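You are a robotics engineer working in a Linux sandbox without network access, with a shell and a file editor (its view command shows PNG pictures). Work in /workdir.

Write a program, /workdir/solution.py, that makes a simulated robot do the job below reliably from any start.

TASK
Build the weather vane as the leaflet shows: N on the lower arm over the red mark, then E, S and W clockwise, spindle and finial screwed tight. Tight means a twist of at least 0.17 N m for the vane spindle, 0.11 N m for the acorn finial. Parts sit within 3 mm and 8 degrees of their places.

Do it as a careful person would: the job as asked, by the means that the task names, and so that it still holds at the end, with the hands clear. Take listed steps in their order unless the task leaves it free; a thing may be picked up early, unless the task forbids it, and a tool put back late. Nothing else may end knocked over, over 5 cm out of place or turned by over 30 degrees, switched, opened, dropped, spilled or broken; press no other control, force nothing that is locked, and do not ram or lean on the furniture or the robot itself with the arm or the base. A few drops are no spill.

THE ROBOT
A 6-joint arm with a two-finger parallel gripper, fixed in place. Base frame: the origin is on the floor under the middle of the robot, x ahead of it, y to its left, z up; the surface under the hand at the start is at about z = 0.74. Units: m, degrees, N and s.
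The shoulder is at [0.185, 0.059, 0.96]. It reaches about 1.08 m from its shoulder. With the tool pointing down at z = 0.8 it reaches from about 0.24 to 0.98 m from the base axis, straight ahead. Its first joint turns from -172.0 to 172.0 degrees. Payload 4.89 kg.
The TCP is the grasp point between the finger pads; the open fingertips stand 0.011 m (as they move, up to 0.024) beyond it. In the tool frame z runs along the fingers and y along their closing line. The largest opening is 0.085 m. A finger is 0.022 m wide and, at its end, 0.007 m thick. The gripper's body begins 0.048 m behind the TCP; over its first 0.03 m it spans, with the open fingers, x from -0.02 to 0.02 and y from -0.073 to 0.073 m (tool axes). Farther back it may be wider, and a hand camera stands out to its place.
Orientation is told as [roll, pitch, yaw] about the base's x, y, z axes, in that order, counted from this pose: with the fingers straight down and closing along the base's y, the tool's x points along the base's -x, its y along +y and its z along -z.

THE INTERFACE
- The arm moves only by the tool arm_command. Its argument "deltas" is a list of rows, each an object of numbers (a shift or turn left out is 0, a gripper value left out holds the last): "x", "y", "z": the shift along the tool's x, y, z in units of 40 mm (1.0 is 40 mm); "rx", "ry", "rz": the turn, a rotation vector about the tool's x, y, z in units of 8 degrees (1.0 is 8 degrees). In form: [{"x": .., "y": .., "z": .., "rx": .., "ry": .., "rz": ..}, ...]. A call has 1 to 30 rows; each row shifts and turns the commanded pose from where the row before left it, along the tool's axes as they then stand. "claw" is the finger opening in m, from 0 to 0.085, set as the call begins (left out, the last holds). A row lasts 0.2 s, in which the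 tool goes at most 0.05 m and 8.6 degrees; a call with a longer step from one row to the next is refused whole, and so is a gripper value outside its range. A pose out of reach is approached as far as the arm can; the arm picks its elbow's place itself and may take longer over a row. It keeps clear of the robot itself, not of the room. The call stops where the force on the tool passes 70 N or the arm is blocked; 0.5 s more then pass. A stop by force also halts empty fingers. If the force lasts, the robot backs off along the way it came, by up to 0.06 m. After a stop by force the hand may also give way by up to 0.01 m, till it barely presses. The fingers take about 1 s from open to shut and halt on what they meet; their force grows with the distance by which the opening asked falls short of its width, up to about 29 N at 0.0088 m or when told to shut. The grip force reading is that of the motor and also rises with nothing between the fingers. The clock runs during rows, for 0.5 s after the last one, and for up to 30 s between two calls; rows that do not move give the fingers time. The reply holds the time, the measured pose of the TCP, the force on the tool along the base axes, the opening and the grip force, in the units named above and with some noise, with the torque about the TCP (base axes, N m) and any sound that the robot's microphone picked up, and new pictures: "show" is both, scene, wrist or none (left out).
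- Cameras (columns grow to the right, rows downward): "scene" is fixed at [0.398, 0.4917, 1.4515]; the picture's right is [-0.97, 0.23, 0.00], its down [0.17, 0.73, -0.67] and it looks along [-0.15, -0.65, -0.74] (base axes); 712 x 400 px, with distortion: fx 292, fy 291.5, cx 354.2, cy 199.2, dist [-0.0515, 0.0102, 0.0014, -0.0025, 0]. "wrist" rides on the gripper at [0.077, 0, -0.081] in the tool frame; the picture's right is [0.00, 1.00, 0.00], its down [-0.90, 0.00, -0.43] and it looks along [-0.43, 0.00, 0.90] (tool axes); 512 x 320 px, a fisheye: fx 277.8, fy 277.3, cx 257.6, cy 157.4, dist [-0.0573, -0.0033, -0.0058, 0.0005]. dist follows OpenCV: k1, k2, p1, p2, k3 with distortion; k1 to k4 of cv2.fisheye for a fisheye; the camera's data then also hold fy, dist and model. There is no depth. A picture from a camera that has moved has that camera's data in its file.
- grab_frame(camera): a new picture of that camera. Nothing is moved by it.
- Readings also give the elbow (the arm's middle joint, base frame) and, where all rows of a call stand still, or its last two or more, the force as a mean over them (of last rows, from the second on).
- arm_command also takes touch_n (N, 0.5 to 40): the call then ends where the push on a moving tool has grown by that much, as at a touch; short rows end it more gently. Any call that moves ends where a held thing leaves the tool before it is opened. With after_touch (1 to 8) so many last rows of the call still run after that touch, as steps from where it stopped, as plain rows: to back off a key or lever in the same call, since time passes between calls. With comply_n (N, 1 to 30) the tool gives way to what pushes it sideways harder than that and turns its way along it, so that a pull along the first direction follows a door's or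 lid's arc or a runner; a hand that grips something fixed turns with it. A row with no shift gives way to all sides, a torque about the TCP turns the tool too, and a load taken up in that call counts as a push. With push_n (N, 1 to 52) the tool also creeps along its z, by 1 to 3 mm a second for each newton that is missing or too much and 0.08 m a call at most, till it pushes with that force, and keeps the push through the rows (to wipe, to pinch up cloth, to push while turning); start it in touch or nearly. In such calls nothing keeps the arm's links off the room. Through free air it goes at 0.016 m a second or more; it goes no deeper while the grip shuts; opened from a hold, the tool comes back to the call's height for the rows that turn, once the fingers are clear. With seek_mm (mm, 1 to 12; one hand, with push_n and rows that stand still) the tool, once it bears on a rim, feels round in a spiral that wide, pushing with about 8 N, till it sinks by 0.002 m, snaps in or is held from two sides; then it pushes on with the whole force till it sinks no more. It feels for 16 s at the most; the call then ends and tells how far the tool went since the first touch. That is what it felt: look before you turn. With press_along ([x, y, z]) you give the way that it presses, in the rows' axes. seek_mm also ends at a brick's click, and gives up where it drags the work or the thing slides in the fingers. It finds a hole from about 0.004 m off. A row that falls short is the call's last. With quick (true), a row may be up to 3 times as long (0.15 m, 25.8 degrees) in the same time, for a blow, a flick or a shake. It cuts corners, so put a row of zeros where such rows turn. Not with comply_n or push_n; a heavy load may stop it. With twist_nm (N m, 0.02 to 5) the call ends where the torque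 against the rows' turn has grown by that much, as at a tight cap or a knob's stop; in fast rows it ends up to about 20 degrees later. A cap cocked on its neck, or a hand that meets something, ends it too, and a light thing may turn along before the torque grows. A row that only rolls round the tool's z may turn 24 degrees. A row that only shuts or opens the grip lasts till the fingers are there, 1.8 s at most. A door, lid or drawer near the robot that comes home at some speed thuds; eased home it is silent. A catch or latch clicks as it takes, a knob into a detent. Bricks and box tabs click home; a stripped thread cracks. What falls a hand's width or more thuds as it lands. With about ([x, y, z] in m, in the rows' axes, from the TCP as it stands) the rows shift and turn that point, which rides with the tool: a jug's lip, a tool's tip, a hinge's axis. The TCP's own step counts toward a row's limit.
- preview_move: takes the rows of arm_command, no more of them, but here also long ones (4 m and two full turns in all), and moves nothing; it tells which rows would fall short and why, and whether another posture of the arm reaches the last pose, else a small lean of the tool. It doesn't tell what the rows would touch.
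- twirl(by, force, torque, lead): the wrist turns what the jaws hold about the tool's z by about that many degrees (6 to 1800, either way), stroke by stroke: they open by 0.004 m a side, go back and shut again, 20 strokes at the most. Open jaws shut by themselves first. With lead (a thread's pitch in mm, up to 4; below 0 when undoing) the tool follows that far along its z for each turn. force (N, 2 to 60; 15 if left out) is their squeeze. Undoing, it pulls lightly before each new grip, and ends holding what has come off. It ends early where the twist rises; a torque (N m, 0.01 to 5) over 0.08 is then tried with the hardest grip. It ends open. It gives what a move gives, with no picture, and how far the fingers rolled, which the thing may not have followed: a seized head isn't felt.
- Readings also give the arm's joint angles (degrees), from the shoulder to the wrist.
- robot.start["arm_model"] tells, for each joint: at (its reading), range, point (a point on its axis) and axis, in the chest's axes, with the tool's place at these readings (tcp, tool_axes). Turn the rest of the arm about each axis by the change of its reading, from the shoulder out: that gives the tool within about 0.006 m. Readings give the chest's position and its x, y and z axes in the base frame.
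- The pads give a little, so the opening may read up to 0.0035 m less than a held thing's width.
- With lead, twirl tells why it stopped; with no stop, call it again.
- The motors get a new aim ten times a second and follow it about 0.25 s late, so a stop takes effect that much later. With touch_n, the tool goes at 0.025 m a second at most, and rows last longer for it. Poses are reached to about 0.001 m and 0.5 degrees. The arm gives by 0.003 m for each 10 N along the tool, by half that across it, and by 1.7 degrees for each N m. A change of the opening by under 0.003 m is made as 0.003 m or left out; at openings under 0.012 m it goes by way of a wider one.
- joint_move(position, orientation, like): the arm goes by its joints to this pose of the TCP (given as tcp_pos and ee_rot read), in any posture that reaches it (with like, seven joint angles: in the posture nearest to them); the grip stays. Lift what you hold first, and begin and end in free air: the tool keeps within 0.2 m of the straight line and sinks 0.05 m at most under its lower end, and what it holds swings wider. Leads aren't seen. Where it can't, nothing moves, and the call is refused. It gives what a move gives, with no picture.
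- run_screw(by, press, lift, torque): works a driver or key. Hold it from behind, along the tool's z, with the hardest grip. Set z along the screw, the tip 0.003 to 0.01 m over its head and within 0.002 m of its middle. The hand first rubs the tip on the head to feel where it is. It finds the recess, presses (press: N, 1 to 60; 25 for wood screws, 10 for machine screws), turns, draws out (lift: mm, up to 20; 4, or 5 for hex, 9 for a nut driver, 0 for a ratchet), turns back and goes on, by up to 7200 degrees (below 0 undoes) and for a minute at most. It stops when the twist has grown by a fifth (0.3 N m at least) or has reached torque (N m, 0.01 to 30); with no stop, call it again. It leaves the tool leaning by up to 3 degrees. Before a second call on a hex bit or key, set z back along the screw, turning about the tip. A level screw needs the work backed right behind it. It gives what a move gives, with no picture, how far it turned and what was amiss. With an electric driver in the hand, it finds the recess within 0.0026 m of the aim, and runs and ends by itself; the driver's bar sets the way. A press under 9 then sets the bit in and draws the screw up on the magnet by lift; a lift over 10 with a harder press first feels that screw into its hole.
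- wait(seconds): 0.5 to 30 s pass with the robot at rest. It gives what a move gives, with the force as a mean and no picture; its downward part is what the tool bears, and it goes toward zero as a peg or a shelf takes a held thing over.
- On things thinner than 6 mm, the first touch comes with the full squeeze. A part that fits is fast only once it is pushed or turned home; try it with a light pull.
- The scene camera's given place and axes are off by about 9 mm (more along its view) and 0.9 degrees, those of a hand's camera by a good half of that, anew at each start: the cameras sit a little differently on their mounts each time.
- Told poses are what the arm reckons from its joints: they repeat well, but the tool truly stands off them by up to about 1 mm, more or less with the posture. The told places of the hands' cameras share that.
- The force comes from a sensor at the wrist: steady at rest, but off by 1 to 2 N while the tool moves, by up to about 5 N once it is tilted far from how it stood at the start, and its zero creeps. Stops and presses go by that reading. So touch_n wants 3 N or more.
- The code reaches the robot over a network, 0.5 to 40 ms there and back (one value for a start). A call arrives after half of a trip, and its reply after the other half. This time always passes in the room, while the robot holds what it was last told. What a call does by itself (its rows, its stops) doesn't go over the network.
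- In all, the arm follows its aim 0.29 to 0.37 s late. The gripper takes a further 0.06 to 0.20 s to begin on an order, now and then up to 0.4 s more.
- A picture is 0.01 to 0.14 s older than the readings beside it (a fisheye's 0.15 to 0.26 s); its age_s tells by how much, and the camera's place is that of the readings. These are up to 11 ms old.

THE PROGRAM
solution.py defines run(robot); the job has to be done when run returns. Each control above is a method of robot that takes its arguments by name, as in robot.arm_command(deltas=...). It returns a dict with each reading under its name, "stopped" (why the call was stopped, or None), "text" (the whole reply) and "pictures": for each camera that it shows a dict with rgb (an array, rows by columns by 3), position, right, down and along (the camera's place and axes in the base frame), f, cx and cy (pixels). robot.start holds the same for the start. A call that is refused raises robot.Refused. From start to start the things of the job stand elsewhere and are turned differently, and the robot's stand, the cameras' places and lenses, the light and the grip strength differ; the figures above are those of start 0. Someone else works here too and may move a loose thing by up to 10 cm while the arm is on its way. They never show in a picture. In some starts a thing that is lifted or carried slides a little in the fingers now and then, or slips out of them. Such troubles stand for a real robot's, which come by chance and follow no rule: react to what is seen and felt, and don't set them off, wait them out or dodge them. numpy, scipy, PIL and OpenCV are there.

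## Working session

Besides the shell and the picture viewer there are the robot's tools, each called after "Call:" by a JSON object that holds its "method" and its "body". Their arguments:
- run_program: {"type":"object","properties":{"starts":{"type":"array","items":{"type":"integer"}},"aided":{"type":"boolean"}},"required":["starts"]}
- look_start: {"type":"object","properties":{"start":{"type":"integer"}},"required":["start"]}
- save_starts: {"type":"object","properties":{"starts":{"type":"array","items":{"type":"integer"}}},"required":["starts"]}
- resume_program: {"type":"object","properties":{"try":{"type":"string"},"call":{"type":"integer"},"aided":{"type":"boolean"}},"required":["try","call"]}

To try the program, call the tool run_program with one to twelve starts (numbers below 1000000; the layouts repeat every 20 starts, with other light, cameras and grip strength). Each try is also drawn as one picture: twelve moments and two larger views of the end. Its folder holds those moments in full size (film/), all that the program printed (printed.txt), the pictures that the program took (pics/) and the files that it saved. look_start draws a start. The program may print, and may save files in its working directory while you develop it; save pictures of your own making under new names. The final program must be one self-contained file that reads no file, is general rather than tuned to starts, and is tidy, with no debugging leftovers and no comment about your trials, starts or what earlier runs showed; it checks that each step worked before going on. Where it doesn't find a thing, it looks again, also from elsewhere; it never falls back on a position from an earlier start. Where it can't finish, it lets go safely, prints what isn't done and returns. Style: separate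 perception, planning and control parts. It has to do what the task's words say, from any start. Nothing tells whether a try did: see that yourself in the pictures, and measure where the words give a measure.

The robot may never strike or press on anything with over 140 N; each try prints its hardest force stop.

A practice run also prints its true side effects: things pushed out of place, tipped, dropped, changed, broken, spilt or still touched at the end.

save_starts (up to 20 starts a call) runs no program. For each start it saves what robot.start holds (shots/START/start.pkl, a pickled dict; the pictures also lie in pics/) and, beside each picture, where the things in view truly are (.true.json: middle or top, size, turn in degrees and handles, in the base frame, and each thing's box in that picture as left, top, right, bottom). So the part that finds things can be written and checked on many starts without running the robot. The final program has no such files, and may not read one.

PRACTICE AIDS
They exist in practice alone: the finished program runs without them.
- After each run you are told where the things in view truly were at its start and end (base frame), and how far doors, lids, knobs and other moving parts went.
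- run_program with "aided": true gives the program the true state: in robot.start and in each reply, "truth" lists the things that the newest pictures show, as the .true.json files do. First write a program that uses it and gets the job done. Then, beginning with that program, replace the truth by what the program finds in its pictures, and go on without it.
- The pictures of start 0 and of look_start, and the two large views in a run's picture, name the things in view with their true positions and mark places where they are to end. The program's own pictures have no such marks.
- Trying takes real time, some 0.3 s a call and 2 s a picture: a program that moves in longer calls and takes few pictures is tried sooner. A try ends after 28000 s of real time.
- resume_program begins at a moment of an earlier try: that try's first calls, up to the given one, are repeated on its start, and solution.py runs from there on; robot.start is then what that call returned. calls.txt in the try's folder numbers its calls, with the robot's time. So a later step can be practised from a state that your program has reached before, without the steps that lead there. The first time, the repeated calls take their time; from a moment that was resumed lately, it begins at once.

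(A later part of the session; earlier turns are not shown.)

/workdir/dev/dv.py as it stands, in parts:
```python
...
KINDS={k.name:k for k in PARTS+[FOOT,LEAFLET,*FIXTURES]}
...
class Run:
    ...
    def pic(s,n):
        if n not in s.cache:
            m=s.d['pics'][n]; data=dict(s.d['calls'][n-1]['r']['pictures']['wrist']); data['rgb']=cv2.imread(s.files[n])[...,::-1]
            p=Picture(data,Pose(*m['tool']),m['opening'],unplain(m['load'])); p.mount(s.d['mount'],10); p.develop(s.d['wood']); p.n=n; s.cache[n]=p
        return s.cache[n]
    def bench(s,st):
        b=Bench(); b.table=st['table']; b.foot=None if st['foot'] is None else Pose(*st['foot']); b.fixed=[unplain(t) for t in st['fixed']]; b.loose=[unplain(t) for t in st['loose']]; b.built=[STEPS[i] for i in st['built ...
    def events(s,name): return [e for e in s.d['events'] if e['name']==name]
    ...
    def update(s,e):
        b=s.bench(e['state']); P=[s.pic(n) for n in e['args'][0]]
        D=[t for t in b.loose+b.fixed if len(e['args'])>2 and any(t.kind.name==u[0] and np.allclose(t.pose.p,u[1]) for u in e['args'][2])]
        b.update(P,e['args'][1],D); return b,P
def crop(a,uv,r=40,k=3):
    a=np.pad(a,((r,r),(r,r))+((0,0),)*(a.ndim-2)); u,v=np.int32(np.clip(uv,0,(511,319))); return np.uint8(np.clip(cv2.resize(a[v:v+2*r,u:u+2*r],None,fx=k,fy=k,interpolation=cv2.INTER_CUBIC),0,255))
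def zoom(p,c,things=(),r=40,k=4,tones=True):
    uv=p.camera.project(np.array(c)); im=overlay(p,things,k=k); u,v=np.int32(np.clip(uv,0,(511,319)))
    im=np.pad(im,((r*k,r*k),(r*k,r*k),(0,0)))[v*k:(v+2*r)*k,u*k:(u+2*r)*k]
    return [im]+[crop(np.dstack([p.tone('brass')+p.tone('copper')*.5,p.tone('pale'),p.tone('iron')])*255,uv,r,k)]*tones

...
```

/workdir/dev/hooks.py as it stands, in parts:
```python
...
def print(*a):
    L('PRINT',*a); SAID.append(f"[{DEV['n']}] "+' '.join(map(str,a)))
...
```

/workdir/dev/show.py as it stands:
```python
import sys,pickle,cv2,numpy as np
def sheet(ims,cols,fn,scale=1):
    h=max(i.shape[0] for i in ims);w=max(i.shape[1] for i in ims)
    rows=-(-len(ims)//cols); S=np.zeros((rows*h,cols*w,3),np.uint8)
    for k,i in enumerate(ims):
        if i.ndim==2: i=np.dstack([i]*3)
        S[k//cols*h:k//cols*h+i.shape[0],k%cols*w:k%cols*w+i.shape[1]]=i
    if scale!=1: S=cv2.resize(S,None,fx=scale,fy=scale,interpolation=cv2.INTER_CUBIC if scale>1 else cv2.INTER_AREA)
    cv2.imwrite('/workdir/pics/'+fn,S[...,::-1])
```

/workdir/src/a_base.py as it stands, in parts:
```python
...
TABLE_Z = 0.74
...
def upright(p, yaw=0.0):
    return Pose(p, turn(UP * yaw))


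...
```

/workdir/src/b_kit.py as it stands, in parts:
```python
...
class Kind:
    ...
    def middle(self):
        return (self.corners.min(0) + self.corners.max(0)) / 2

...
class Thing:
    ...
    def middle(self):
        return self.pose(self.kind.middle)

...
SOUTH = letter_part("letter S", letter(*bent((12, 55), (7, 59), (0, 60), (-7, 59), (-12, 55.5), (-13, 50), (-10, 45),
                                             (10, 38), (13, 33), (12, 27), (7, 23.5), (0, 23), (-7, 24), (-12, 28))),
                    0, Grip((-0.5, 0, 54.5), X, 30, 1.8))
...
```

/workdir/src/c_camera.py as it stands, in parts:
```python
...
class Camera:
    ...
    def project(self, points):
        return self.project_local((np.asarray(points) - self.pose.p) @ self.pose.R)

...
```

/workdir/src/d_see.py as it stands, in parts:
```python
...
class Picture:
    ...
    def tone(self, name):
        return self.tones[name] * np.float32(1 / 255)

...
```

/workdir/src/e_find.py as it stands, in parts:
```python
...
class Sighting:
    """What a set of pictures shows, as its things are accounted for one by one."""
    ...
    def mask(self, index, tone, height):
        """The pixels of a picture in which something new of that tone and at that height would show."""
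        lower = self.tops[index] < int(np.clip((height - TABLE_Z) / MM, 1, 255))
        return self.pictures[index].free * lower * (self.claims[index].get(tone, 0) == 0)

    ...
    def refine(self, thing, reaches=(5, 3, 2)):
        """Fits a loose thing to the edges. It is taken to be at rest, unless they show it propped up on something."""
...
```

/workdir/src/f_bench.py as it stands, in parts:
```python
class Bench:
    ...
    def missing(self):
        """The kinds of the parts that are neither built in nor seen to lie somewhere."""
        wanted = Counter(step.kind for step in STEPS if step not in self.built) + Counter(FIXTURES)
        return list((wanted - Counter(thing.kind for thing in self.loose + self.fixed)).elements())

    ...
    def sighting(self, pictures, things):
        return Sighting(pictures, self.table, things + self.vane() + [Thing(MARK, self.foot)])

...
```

View /workdir/pics/a.png

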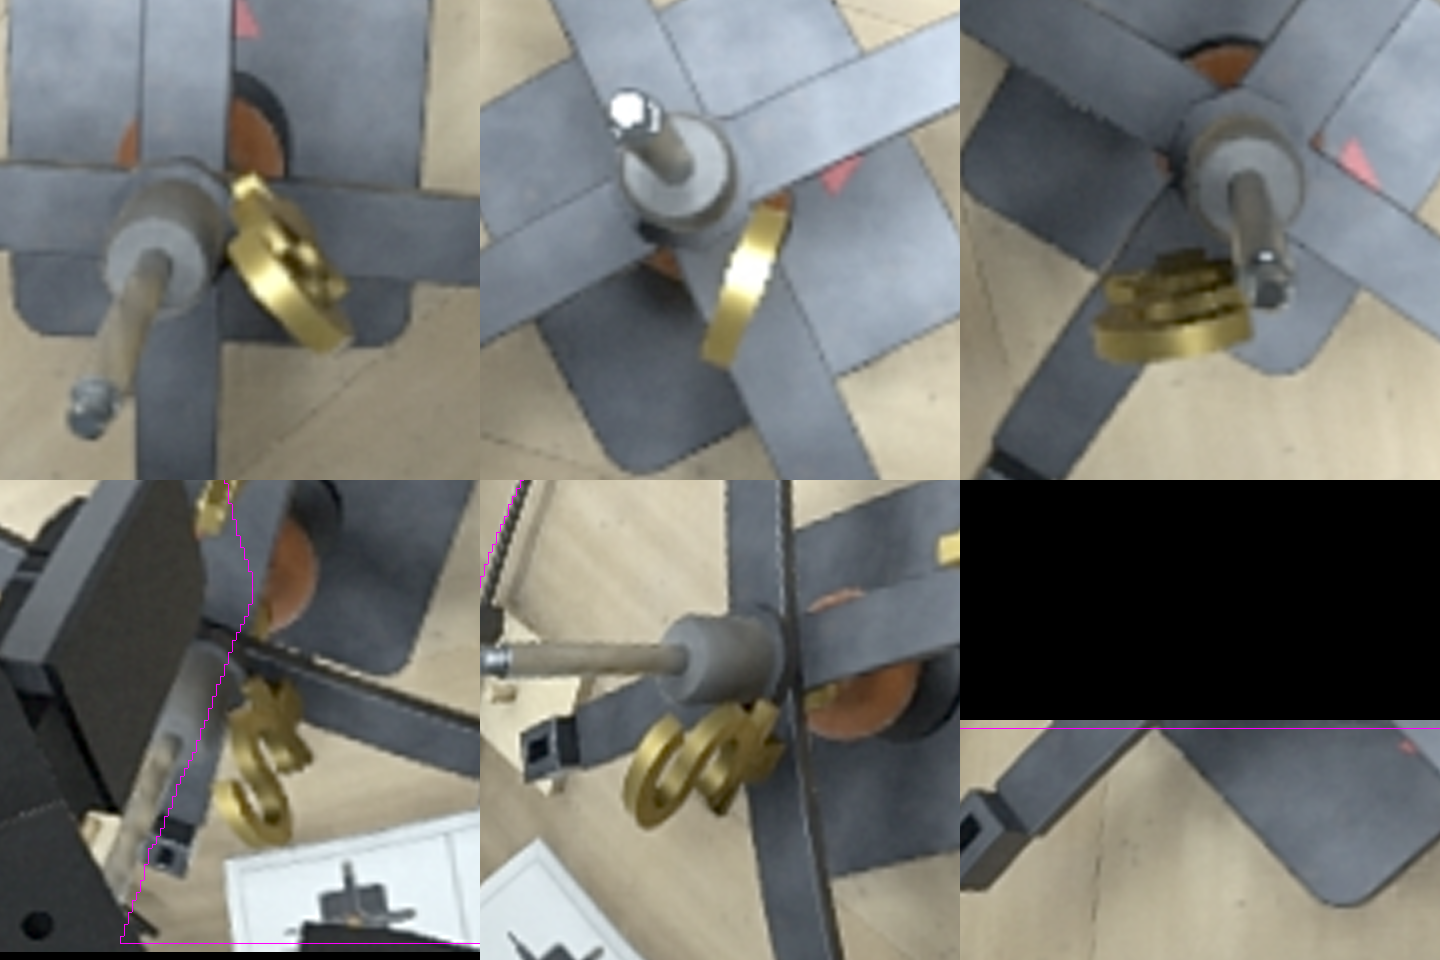

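```bash
cd /workdir/dev; export OMP_NUM_THREADS=1; cat > x63.py <<'E'
from dv import *
r=Run(sys.argv[1]); kind=KINDS[sys.argv[2]]; lo,hi=int(sys.argv[3]),int(sys.argv[4])
def d(t): return f"{t.kind.name}@{np.round((t.middle-[0,0,TABLE_Z])*1000)} y{t.pose.yaw:.0f} l{t.pose.lean:.0f}"
ot=Sighting.tumbled; oc=climb
def tumbled(s,k,corners):
    if k is not kind: return ot(s,k,corners)
    oj=s.judge
    def judge(t):
        v=oj(t); print('     judge',d(t),f"view {v.in_view:.2f} c {v.contrast:.2f} s {v.support:.2f} m {v.merit*1e6:.0f}"); return v
    s.judge=judge; out=ot(s,k,corners); del s.judge; print('   tumbled ->',[d(t) for t in out]); return out
def climb(k,m,*a):
    if k is kind: print('   seed',np.round((m-[0,0,TABLE_Z])*1000),len(a[0]))
    return oc(k,m,*a)
Sighting.tumbled=tumbled
for e in r.events('update'):
    if lo<=e['args'][0][-1]<=hi:
        print('update',e['args'][0]); t=time.time(); b,P=r.update(e); print('  =>',[d(t) for t in b.loose if t.kind is kind],[k.name for k in b.missing()],round(time.time()-t,1))
E
python3 x63.py 032_start75 "letter S" 600 632
```

```text
update [604, 606, 608]
  => ['letter S@[609. -98.  40.] y-141 l20'] [] 1.6
update [610, 612]
   tumbled -> []
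  => [] ['letter S'] 0.4
update [614, 616, 618]
     judge letter S@[ 567. -317.   92.] y26 l49 view 0.32 c 0.30 s 0.31 m 221
     judge letter S@[ 567. -322.   86.] y-1 l49 view 0.31 c 0.28 s 0.29 m 204
     judge letter S@[ 566. -325.   84.] y4 l51 view 0.31 c 0.27 s 0.30 m 209
     judge letter S@[ 566. -322.   88.] y19 l43 view 0.32 c 0.33 s 0.32 m 226
     judge letter S@[ 568. -315.   94.] y-5 l57 view 0.32 c 0.33 s 0.34 m 243
     judge letter S@[ 566. -325.   84.] y19 l55 view 0.32 c 0.28 s 0.27 m 195
     judge letter S@[ 571. -329.   77.] y11 l44 view 0.35 c 0.37 s 0.20 m 158
     judge letter S@[ 568. -329.   78.] y-4 l46 view 0.34 c 0.32 s 0.23 m 178
     judge letter S@[ 567. -321.   89.] y25 l50 view 0.31 c 0.30 s 0.29 m 211
     judge letter S@[ 567. -325.   84.] y29 l46 view 0.34 c 0.35 s 0.31 m 231
     judge letter S@[ 567. -322.   87.] y27 l45 view 0.33 c 0.35 s 0.31 m 229
     judge letter S@[ 567. -322.   87.] y25 l49 view 0.32 c 0.31 s 0.29 m 210
   tumbled -> []
  => [] ['letter S'] 2.0
update [620, 622, 624]
   tumbled -> []
  => [] ['letter S'] 0.8
update [626, 628, 630]
     judge letter S@[ 574. -277.  125.] y106 l31 view 0.67 c 0.35 s 0.25 m 96
     judge letter S@[ 566. -271.  127.] y98 l53 view 0.52 c 0.25 s 0.20 m 49
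     judge letter S@[ 573. -273.  135.] y114 l145 view 0.67 c 0.50 s 0.28 m 169
     judge letter S@[ 578. -277.  135.] y118 l162 view 0.76 c 0.52 s 0.44 m 262
     judge letter S@[ 570. -280.  125.] y131 l26 view 0.58 c 0.29 s 0.32 m 121
     judge letter S@[ 575. -274.  133.] y117 l149 view 0.67 c 0.51 s 0.32 m 190
     judge letter S@[ 564. -272.  155.] y16 l45 view 0.67 c 0.20 s 0.24 m -29
     judge letter S@[ 566. -276.  139.] y77 l120 view 0.59 c 0.35 s 0.26 m 75
     judge letter S@[ 567. -274.  141.] y43 l120 view 0.60 c 0.36 s 0.27 m 94
     judge letter S@[ 563. -284.  146.] y-84 l75 view 0.66 c 0.11 s 0.15 m -46
     judge letter S@[ 578. -277.  133.] y118 l161 view 0.75 c 0.51 s 0.41 m 243
     judge letter S@[ 567. -274.  145.] y56 l101 view 0.65 c 0.34 s 0.25 m 71
   tumbled -> []
  => [] ['letter S'] 2.7
```

```bash
cd /workdir; cat src/d_see.py
```

```text
def ramp(values, low, high):
    return np.clip((values - low) / (high - low), 0.0, 1.0)


def sample(image, pixels):
    """Bilinear values of an image at an array of (column, row) pairs; zero outside it."""
    flat = np.asarray(pixels, np.float32).reshape(-1, 2)
    padded = np.zeros((len(flat) // 1024 + 1, 1024, 2), np.float32)
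    padded.reshape(-1, 2)[:len(flat)] = flat
    values = cv2.remap(image, padded, None, cv2.INTER_LINEAR)
    return values.reshape(-1, *image.shape[2:])[:len(flat)].reshape(np.shape(pixels)[:-1] + image.shape[2:])


def disc(radius):
    return cv2.getStructuringElement(cv2.MORPH_ELLIPSE, (2 * radius + 1, 2 * radius + 1))


def contours(camera, pieces, pose, step=3.0):
    """For each convex piece the points of its outline, about step pixels apart: in the room and in the picture."""
    view = unit(pose(np.vstack(pieces).mean(0)) - camera.pose.p)
    frame = turn(swing(UP, view))
    loops = []
    for piece in pieces:
        corners = pose(piece)
        local = (corners - camera.pose.p) @ frame
        flat = local[:, :2] / np.maximum(local[:, 2:], 1e-3)
        order = cv2.convexHull(np.float32(flat * 1000), returnPoints=False)[:, 0]
        order = np.append(order, order[0])
        length = np.append(0, np.cumsum(np.linalg.norm(np.diff(camera.project(corners[order]), axis=0), axis=1)))
        marks = np.union1d(length, np.arange(0, length[-1], step))
        points = np.stack([np.interp(marks, length, corners[order, i]) for i in range(3)], axis=1)
        loops.append((points, camera.project(points)))
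    return loops


def paint(shape, loops):
    mask = np.zeros(shape, np.uint8)
    for _, pixels in loops:
        cv2.fillPoly(mask, [np.int32(np.round(pixels * 16))], 1, shift=4)
    return mask


class Picture:
    """A picture of the hand camera, with its colours told against the table's wood."""

    def __init__(self, data, tool, opening, load=None):
        self.camera = Camera(data)
        self.rgb = np.array(data["rgb"], np.uint8)
        self.shape = self.rgb.shape[:2]
        self.tool, self.opening, self.load = tool, opening, load

    def mount(self, error, margin):
        """Takes on the camera's calibration and marks the pixels that the hand leaves free."""
        self.camera.correct(error)
        rows, columns = np.indices(self.shape)
        in_lens = np.hypot(columns - self.camera.middle[0], rows - self.camera.middle[1]) < 0.92 * self.camera.focal[0]
        boxes = [np.array(list(product(*box.T))) for box in finger_boxes(self.opening)]
        hidden = paint(self.shape, [contours(self.camera, [box], self.tool, 12)[0] for box in boxes])
        hidden = cv2.dilate(hidden, disc(margin)) | self.covered_by([self.load] if self.load else [], 8)
        self.free = np.uint8(in_lens & (hidden == 0))
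        self.free[[0, 1, -2, -1]] = self.free[:, [0, 1, -2, -1]] = 0

    def covered_by(self, things, margin=1):
        loops = [loop for t in things if self.faces(t) for loop in contours(self.camera, t.kind.pieces, t.pose, 12)]
        return cv2.dilate(paint(self.shape, loops), disc(margin))

    def faces(self, thing):
        ray = thing.middle - self.camera.pose.p
        spread = np.degrees(np.arctan2(thing.kind.radius, np.linalg.norm(ray)))
        return angle_between(ray, self.camera.pose.R[:, 2]) < 55 + spread

    def develop(self, wood):
        """Makes two maps for each material: how much a pixel is of it (tones), and one that drops at its rim."""
        smooth = cv2.GaussianBlur(np.float32(self.rgb), (0, 0), 0.7)
        for _ in range(2):
            r, g, b = np.moveaxis(smooth / wood, 2, 0)
            level = (r + g) / 2 + 6
            yellow, red = ((r + g) / 2 - b) / level, (r - g) / level
            like_wood = (abs(yellow) < 0.13) & (abs(red) < 0.08) & (level > 30) & (self.free > 0)
            fine = smooth[like_wood & (smooth[..., 0] < 245)]
            if len(fine) > 5000:
                wood = np.float32(np.median(fine / fine[:, 1:2], axis=0))
        light = local_mean(r, like_wood)
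        for _ in range(2):
            light = local_mean(r, like_wood & (r > 0.8 * light) & (r < 1.15 * light))
        shade = r / light
        copper = ramp(red - 0.3 * np.maximum(yellow, 0), 0.08, 0.2)
        brass = ramp(yellow, 0.12, 0.28) * (1 - copper)
        grey = ramp(-yellow, 0.12, 0.28)
        iron = np.maximum(ramp(-shade, -0.8, -0.55), grey * ramp(-shade, -1.0, -0.85)) * (1 - brass) * (1 - copper)
        pale = ramp(np.maximum(r, b) / light, 1.09, 1.19) * (1 - brass) * (1 - copper)
        under_brass = cv2.morphologyEx(np.maximum(pale, brass), cv2.MORPH_CLOSE, disc(7)) * cv2.dilate(brass, disc(10))
        pale = np.maximum(pale, under_brass)
        tones = {"iron": iron, "brass": brass, "copper": copper, "pale": pale, "wood": like_wood,
                 "white": grey * ramp(shade, 0.6, 0.85)}
        r, g, b = np.moveaxis(cv2.GaussianBlur(np.float32(self.rgb), (0, 0), 0.6) / wood / light[..., None], 2, 0)
        edges = {"iron": 0.35 * b - r, "brass": (r + g) / 2 - b, "copper": r - g, "white": b - r, "pale": g,
                 "dark": -0.3 * np.log((r + g + b) / 3 + 0.06)}
        self.tones = {name: np.uint8(values * 255.0) for name, values in tones.items()}
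        self.edges = {name: np.int16(np.clip(values, -30, 30) * 1000) for name, values in edges.items()}
        return wood

    def tone(self, name):
        return self.tones[name] * np.float32(1 / 255)

    def edge(self, name, pixels):
        return sample(self.edges[name], pixels) * np.float32(0.001)


def local_mean(values, chosen):
    """Smooth mean of the chosen pixels, carried on over the gaps between them."""
    small = cv2.resize(np.dstack([values * chosen, chosen]).astype(np.float32), None, fx=0.25, fy=0.25,
                       interpolation=cv2.INTER_AREA)
    both = cv2.GaussianBlur(small, (0, 0), 3) + 0.02 * cv2.GaussianBlur(small, (0, 0), 12) + (1e-4, 1e-6)
    return cv2.resize(np.float32(both[..., 0] / both[..., 1]), values.shape[::-1], interpolation=cv2.INTER_LINEAR)


def wood_colour(pictures):
    """The table's colour, with green as one: the warm share of what the pictures show, short of brass and copper."""
    colours = np.vstack([cv2.blur(np.float32(p.rgb), (5, 5))[::4, ::4][p.free[::4, ::4] > 0] for p in pictures])
    colours = colours[(colours[:, 1] > 25) & (colours[:, 0] < 245)]
    warmth = colours[:, 0] / (colours[:, 2] + 1)
    colours = colours[(warmth > np.percentile(warmth, 78)) & (warmth < np.percentile(warmth, 94))]
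    return np.float32(np.median(colours / colours[:, 1:2], axis=0))


def outline(picture, thing):
    """Points along a thing's outline: in the room, in the picture, the outward normals there, and their spacing."""
    loops = contours(picture.camera, thing.kind.pieces, thing.pose)
    points = np.vstack([(p[1:] + p[:-1]) / 2 for p, _ in loops])
    steps = np.vstack([np.diff(uv, axis=0) for _, uv in loops])
    pixels, normal = picture.camera.project(points), unit(steps[:, ::-1] * (1, -1))
    outer = sample(np.float32(paint(picture.shape, loops)), pixels + 2.2 * normal) < 0.3
    return points[outer], pixels[outer], normal[outer], steps[outer]


def darker_within(thing, shifts, pictures, masks):
    """For each shift of a thing, the share of its outline where the pictures are darker within than without."""
    total, length = np.zeros(len(shifts)), 1e-6
    for picture, mask in zip(pictures, masks):
        points, _, normal, steps = outline(picture, thing)
        pixels, weight = picture.camera.project(points + shifts[:, None]), np.linalg.norm(steps, axis=1)
        within, without = pixels - 1.3 * normal, pixels + 1.3 * normal
        drop = picture.edge("dark", within) - picture.edge("dark", without)
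        total += (ramp(drop, 0.015, 0.06) * sample(mask, within) * sample(mask, without)) @ weight
        length += weight.sum()
    return total / length


def aim_of_bore(ball, pictures, masks):
    """The turn about x and the yaw that put a ball's bore where the pictures show a dark mouth."""
    aims = [(0, 0)] + list(product(range(36, 91, 6), range(0, 360, 6)))
    turns = np.array([turn(UP * yaw) @ turn(X * tilt) for tilt, yaw in aims])
    rings = np.array([lathe((share * ball.kind.bore, 0), sides=16) for share in (0.75, 1.35)])
    scores = np.zeros(len(aims))
    for (picture, mask), axes in product(zip(pictures, masks), (turns[..., 2], -turns[..., 2])):
        camera, mouths = picture.camera, ball.middle + axes * ball.kind.middle[2]
        shade = np.percentile(picture.edge("dark", camera.project(0.8 * ball.cloud + 0.2 * ball.middle)), 60)
        pixels = camera.project(mouths[:, None] + rings[:, None] @ turns.transpose(0, 2, 1))
        within, without = ramp(picture.edge("dark", pixels) - shade, 0.0, 0.14)
        facing = ramp((unit(camera.pose.p - mouths) * axes).sum(1), 0.05, 0.4)
        scores += ((within - without - 0.25) * sample(mask, pixels[0])).mean(1) * facing
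    return aims[np.argmax(scores)]


def edge_offsets(picture, thing, reach, free):
    """Where the picture's edges lie against a thing's outline.

    Gives for each outline point: its place, the outward pixels per metre that it moves, the edge's outward offset in
    pixels, the edge's strength (0 to 1) and the length of outline that the point stands for."""
    camera = picture.camera
    points, pixels, normal, steps = outline(picture, thing)
    seen = (sample(free, pixels + 2 * normal) > 0.99) & (sample(free, pixels - 2 * normal) > 0.99)
    points, steps, normal, pixels = points[seen], steps[seen], normal[seen], pixels[seen]
    offsets = np.arange(-reach - 1.5, reach + 1.6, 0.5)
    across = pixels[:, None] + offsets[:, None] * normal[:, None]
    sideways = unit(steps)[:, None] * 0.8
    profile = sum(picture.edge(thing.kind.tone, across + k * sideways) for k in (-1, 0, 1)) / 3
    drop = (profile[:, :-4] - profile[:, 4:]) * (sample(free, across[:, 2:-2]) > 0.5)
    best = 1 + np.argmax((drop * np.exp(-0.5 * (offsets[2:-2] / reach) ** 2))[:, 1:-1], axis=1)
    before, peak, after = (drop[np.arange(len(best)), best + k] for k in (-1, 0, 1))
    fraction = np.clip(0.5 * (before - after) / np.minimum(before - 2 * peak + after, -1e-6), -1, 1)
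    offset = offsets[2:-2][best] + 0.5 * fraction
    slope = np.stack([((camera.project(points + axis * 1e-4) - pixels) * normal).sum(1) for axis in np.eye(3)], 1) * 1e4
    return points, slope, offset, ramp(peak, 0.03, 0.12), np.linalg.norm(steps, axis=1) / 3


def robust_step(jacobian, offset, weight, scale, prior_offset, prior_sigma):
    """Least-squares step that fits the offsets, heeds the priors and pays little attention to strays."""
    step = np.zeros(jacobian.shape[1])
    for spread in (3 * scale, 1.5 * scale, scale, scale):
        w = weight / (1 + ((offset - jacobian @ step) / spread) ** 2) ** 2
        step = np.linalg.solve(jacobian.T * w @ jacobian + np.diag(prior_sigma ** -2.0),
                               jacobian.T * w @ offset + prior_offset / prior_sigma ** 2)
    return step


def fit(thing, pictures, slack, reaches=(6, 3, 2), masks=None):
    """Moves a thing so that its outline meets the edges in the pictures.

    slack holds how far it may be expected to shift along x, y, z and turn about them. Gives the moved thing and the
    share of its visible outline that lies on an edge."""
    masks = masks or [p.free for p in pictures]
    slack = np.array(slack, float) + 1e-7
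    moved, total, support = Thing(thing.kind, thing.pose), np.zeros(6), 0.0
    for reach in reaches:
        found = [edge_offsets(p, moved, reach, m) for p, m in zip(pictures, masks) if p.faces(moved)]
        if sum(len(f[0]) for f in found) < 6:
            return moved, 0.0
        points, slope, offset, strength, length = (np.concatenate(part) for part in zip(*found))
        weight = strength * length
        jacobian = np.hstack([slope, np.radians(np.cross(points - moved.middle, slope)), np.ones((len(offset), 1))])
        step = robust_step(jacobian, offset, weight, 0.4 + reach / 4, np.append(-total, 0), np.append(slack, 0.1))
        moved = Thing(thing.kind, moved.pose.turned(step[3:6], moved.middle).shifted(step[:3]))
        total += step[:6]
        support = float(np.mean((abs(offset - jacobian @ step) < 1) & (weight > 0)))
    return moved, support


def calibrate(foot, pictures):
    """Finds how the camera sits on its mount, together with the foot's pose, from pictures of the foot."""
    error = np.zeros(6)
    sigma = np.array([0.006] * 3 + [0.8] * 3 + [0.02, 0.02, 0.0007, 5.0, 0.3, 0.3])
    for reach in (22, 16, 10, 6, 4, 3, 2, 2):
        rows = []
        for picture in pictures:
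            picture.mount(error, 10)
            eye = picture.camera.pose
            for column, kind in enumerate((FOOT, MARK)):
                points, slope, offset, strength, length = edge_offsets(picture, Thing(kind, foot), reach, picture.free)
                local = slope @ eye.R
                rows.append(np.column_stack([-local, -np.radians(np.cross((points - eye.p) @ eye.R, local)), slope,
                                             np.radians(np.cross(points - foot.p, slope)[:, 2]),
                                             np.tile(np.eye(2)[column], (len(offset), 1)), offset, strength * length]))
        rows = np.vstack(rows)
        prior = np.concatenate([-error, [0, 0, TABLE_Z - foot.p[2], 0, 0, 0]])
        step = robust_step(rows[:, :12], rows[:, 12], rows[:, 13], 0.3 + reach / 5, prior, sigma)
        error += step[:6]
        foot = foot.turned(UP * step[9]).shifted(step[6:9])
    misfit = abs(rows[:, 12] - rows[:, :12] @ step)[rows[:, 13] > 0.3]
    return error, foot, float(np.median(misfit))
```

```bash
cd /workdir/dev; export OMP_NUM_THREADS=1; cat > x64.py <<'E'
from dv import *
r=Run('032_start75')
def d(t): return f"{t.kind.name}@{np.round((t.middle-[0,0,TABLE_Z])*1000)} y{t.pose.yaw:.0f} l{t.pose.lean:.0f}"
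for e in r.events('update'):
    if 600<=e['args'][0][-1]<=700:
        b=r.bench(e['state']); P=[r.pic(n) for n in e['args'][0]]
        s=b.sighting(P,b.fixed+[t for t in b.loose if t.kind is not SOUTH])
        T=Thing(SOUTH,upright(np.array([0.58,-0.275,0.848]),131))
        v=s.judge(T); f=s.refine(T); w=s.judge(f)
        print(e['args'][0],v,'\n    ',d(f),w)
        if e['args'][0][-1] in (608,630):
            ims=[]
            for i,p in enumerate(P):
                uv=p.camera.project(T.middle)
                ims+=zoom(p,T.middle,[f],r=45,k=4,tones=False)+[crop(np.dstack([p.tone('brass'),s.mask(i,'brass',T.middle[2])*.5,0*p.tone('brass')])*255,uv,45,4)]
            sheet(ims,4,f'a{e["args"][0][-1]}.png')
E
python3 x64.py
```

```text
[604, 606, 608] Verdict(in_view=np.float64(0.8729329852045257), contrast=np.float64(0.7121899213038951), support=np.float64(0.7199488443086105), merit=np.float64(0.0005949154519814127)) 
     letter S@[ 580. -275.  138.] y129 l0 Verdict(in_view=np.float64(0.891120035698349), contrast=np.float64(0.7113202919534354), support=np.float64(0.7528556126145768), merit=np.float64(0.0006205522660114577))
[610, 612] Verdict(in_view=np.float64(0.29662077596996245), contrast=np.float64(0.6563841684888092), support=np.float64(0.7975741370551842), merit=np.float64(0.0002365615678772727)) 
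     letter S@[ 578. -275.  140.] y132 l4 Verdict(in_view=np.float64(0.31453634085213034), contrast=np.float64(0.6509779449692346), support=np.float64(0.8956768922892018), merit=np.float64(0.00024354899212312723))
[614, 616, 618] Verdict(in_view=np.float64(0.8672069825436409), contrast=np.float64(0.8173270866564073), support=np.float64(0.788377348045973), merit=np.float64(0.0010524278072922735)) 
     letter S@[ 579. -275.  140.] y134 l1 Verdict(in_view=np.float64(0.8366849482023156), contrast=np.float64(0.828199326861799), support=np.float64(0.8907548772562595), merit=np.float64(0.0011831696468576761))
[620, 622, 624] Verdict(in_view=np.float64(0.3338840244506856), contrast=np.float64(0.44926624002318566), support=np.float64(0.5261191860673358), merit=np.float64(0.0003734298131574591)) 
     letter S@[ 579. -277.  139.] y125 l4 Verdict(in_view=np.float64(0.3382207578253707), contrast=np.float64(0.46897245874126803), support=np.float64(0.8124319732043561), merit=np.float64(0.0005854632895275308))
[626, 628, 630] Verdict(in_view=np.float64(0.8005148005148005), contrast=np.float64(0.6654944471070519), support=np.float64(0.7579161434002462), merit=np.float64(0.0005072611974510766)) 
     letter S@[ 580. -276.  138.] y132 l1 Verdict(in_view=np.float64(0.8074889867841409), contrast=np.float64(0.6803113772416994), support=np.float64(0.8548543325969808), merit=np.float64(0.0005936425042899014))
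[632, 634, 636, 638, 640, 642, 644, 646, 648, 650, 652, 654, 656, 658, 660, 662, 664, 666, 668, 670, 672, 674] Verdict(in_view=np.float64(0.823642664613015), contrast=np.float64(0.8339884253705455), support=np.float64(0.8625314117669095), merit=np.float64(0.001249067757643193)) 
     letter S@[ 580. -276.  139.] y132 l1 Verdict(in_view=np.float64(0.8206521739130435), contrast=np.float64(0.8484478698345729), support=np.float64(0.872720829107411), merit=np.float64(0.0013004582521261843))
[676, 678, 680] Verdict(in_view=np.float64(0.14788732394366197), contrast=np.float64(0.37506885608369833), support=np.float64(0.6334534550627178), merit=np.float64(0.00020963755914506175)) 
     letter S@[ 580. -275.  142.] y132 l2 Verdict(in_view=np.float64(0.14833501513622604), contrast=np.float64(0.37524436568088587), support=np.float64(0.8792421037759705), merit=np.float64(0.0002845397258740193))
[682, 684] Verdict(in_view=np.float64(0.0), contrast=np.float64(0.0), support=np.float64(0.0), merit=np.float64(0.0)) 
     letter S@[ 580. -275.  139.] y131 l0 Verdict(in_view=np.float64(0.0), contrast=np.float64(0.0), support=np.float64(0.0), merit=np.float64(0.0))
[696, 698, 700] Verdict(in_view=np.float64(0.5015527950310559), contrast=np.float64(0.6791112563189339), support=np.float64(0.8797819043064192), merit=np.float64(0.00023050583497941953)) 
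     letter S@[ 580. -275.  138.] y128 l2 Verdict(in_view=np.float64(0.5448717948717948), contrast=np.float64(0.6592272141400506), support=np.float64(0.9865435092617422), merit=np.float64(0.0002476534842952239))
```

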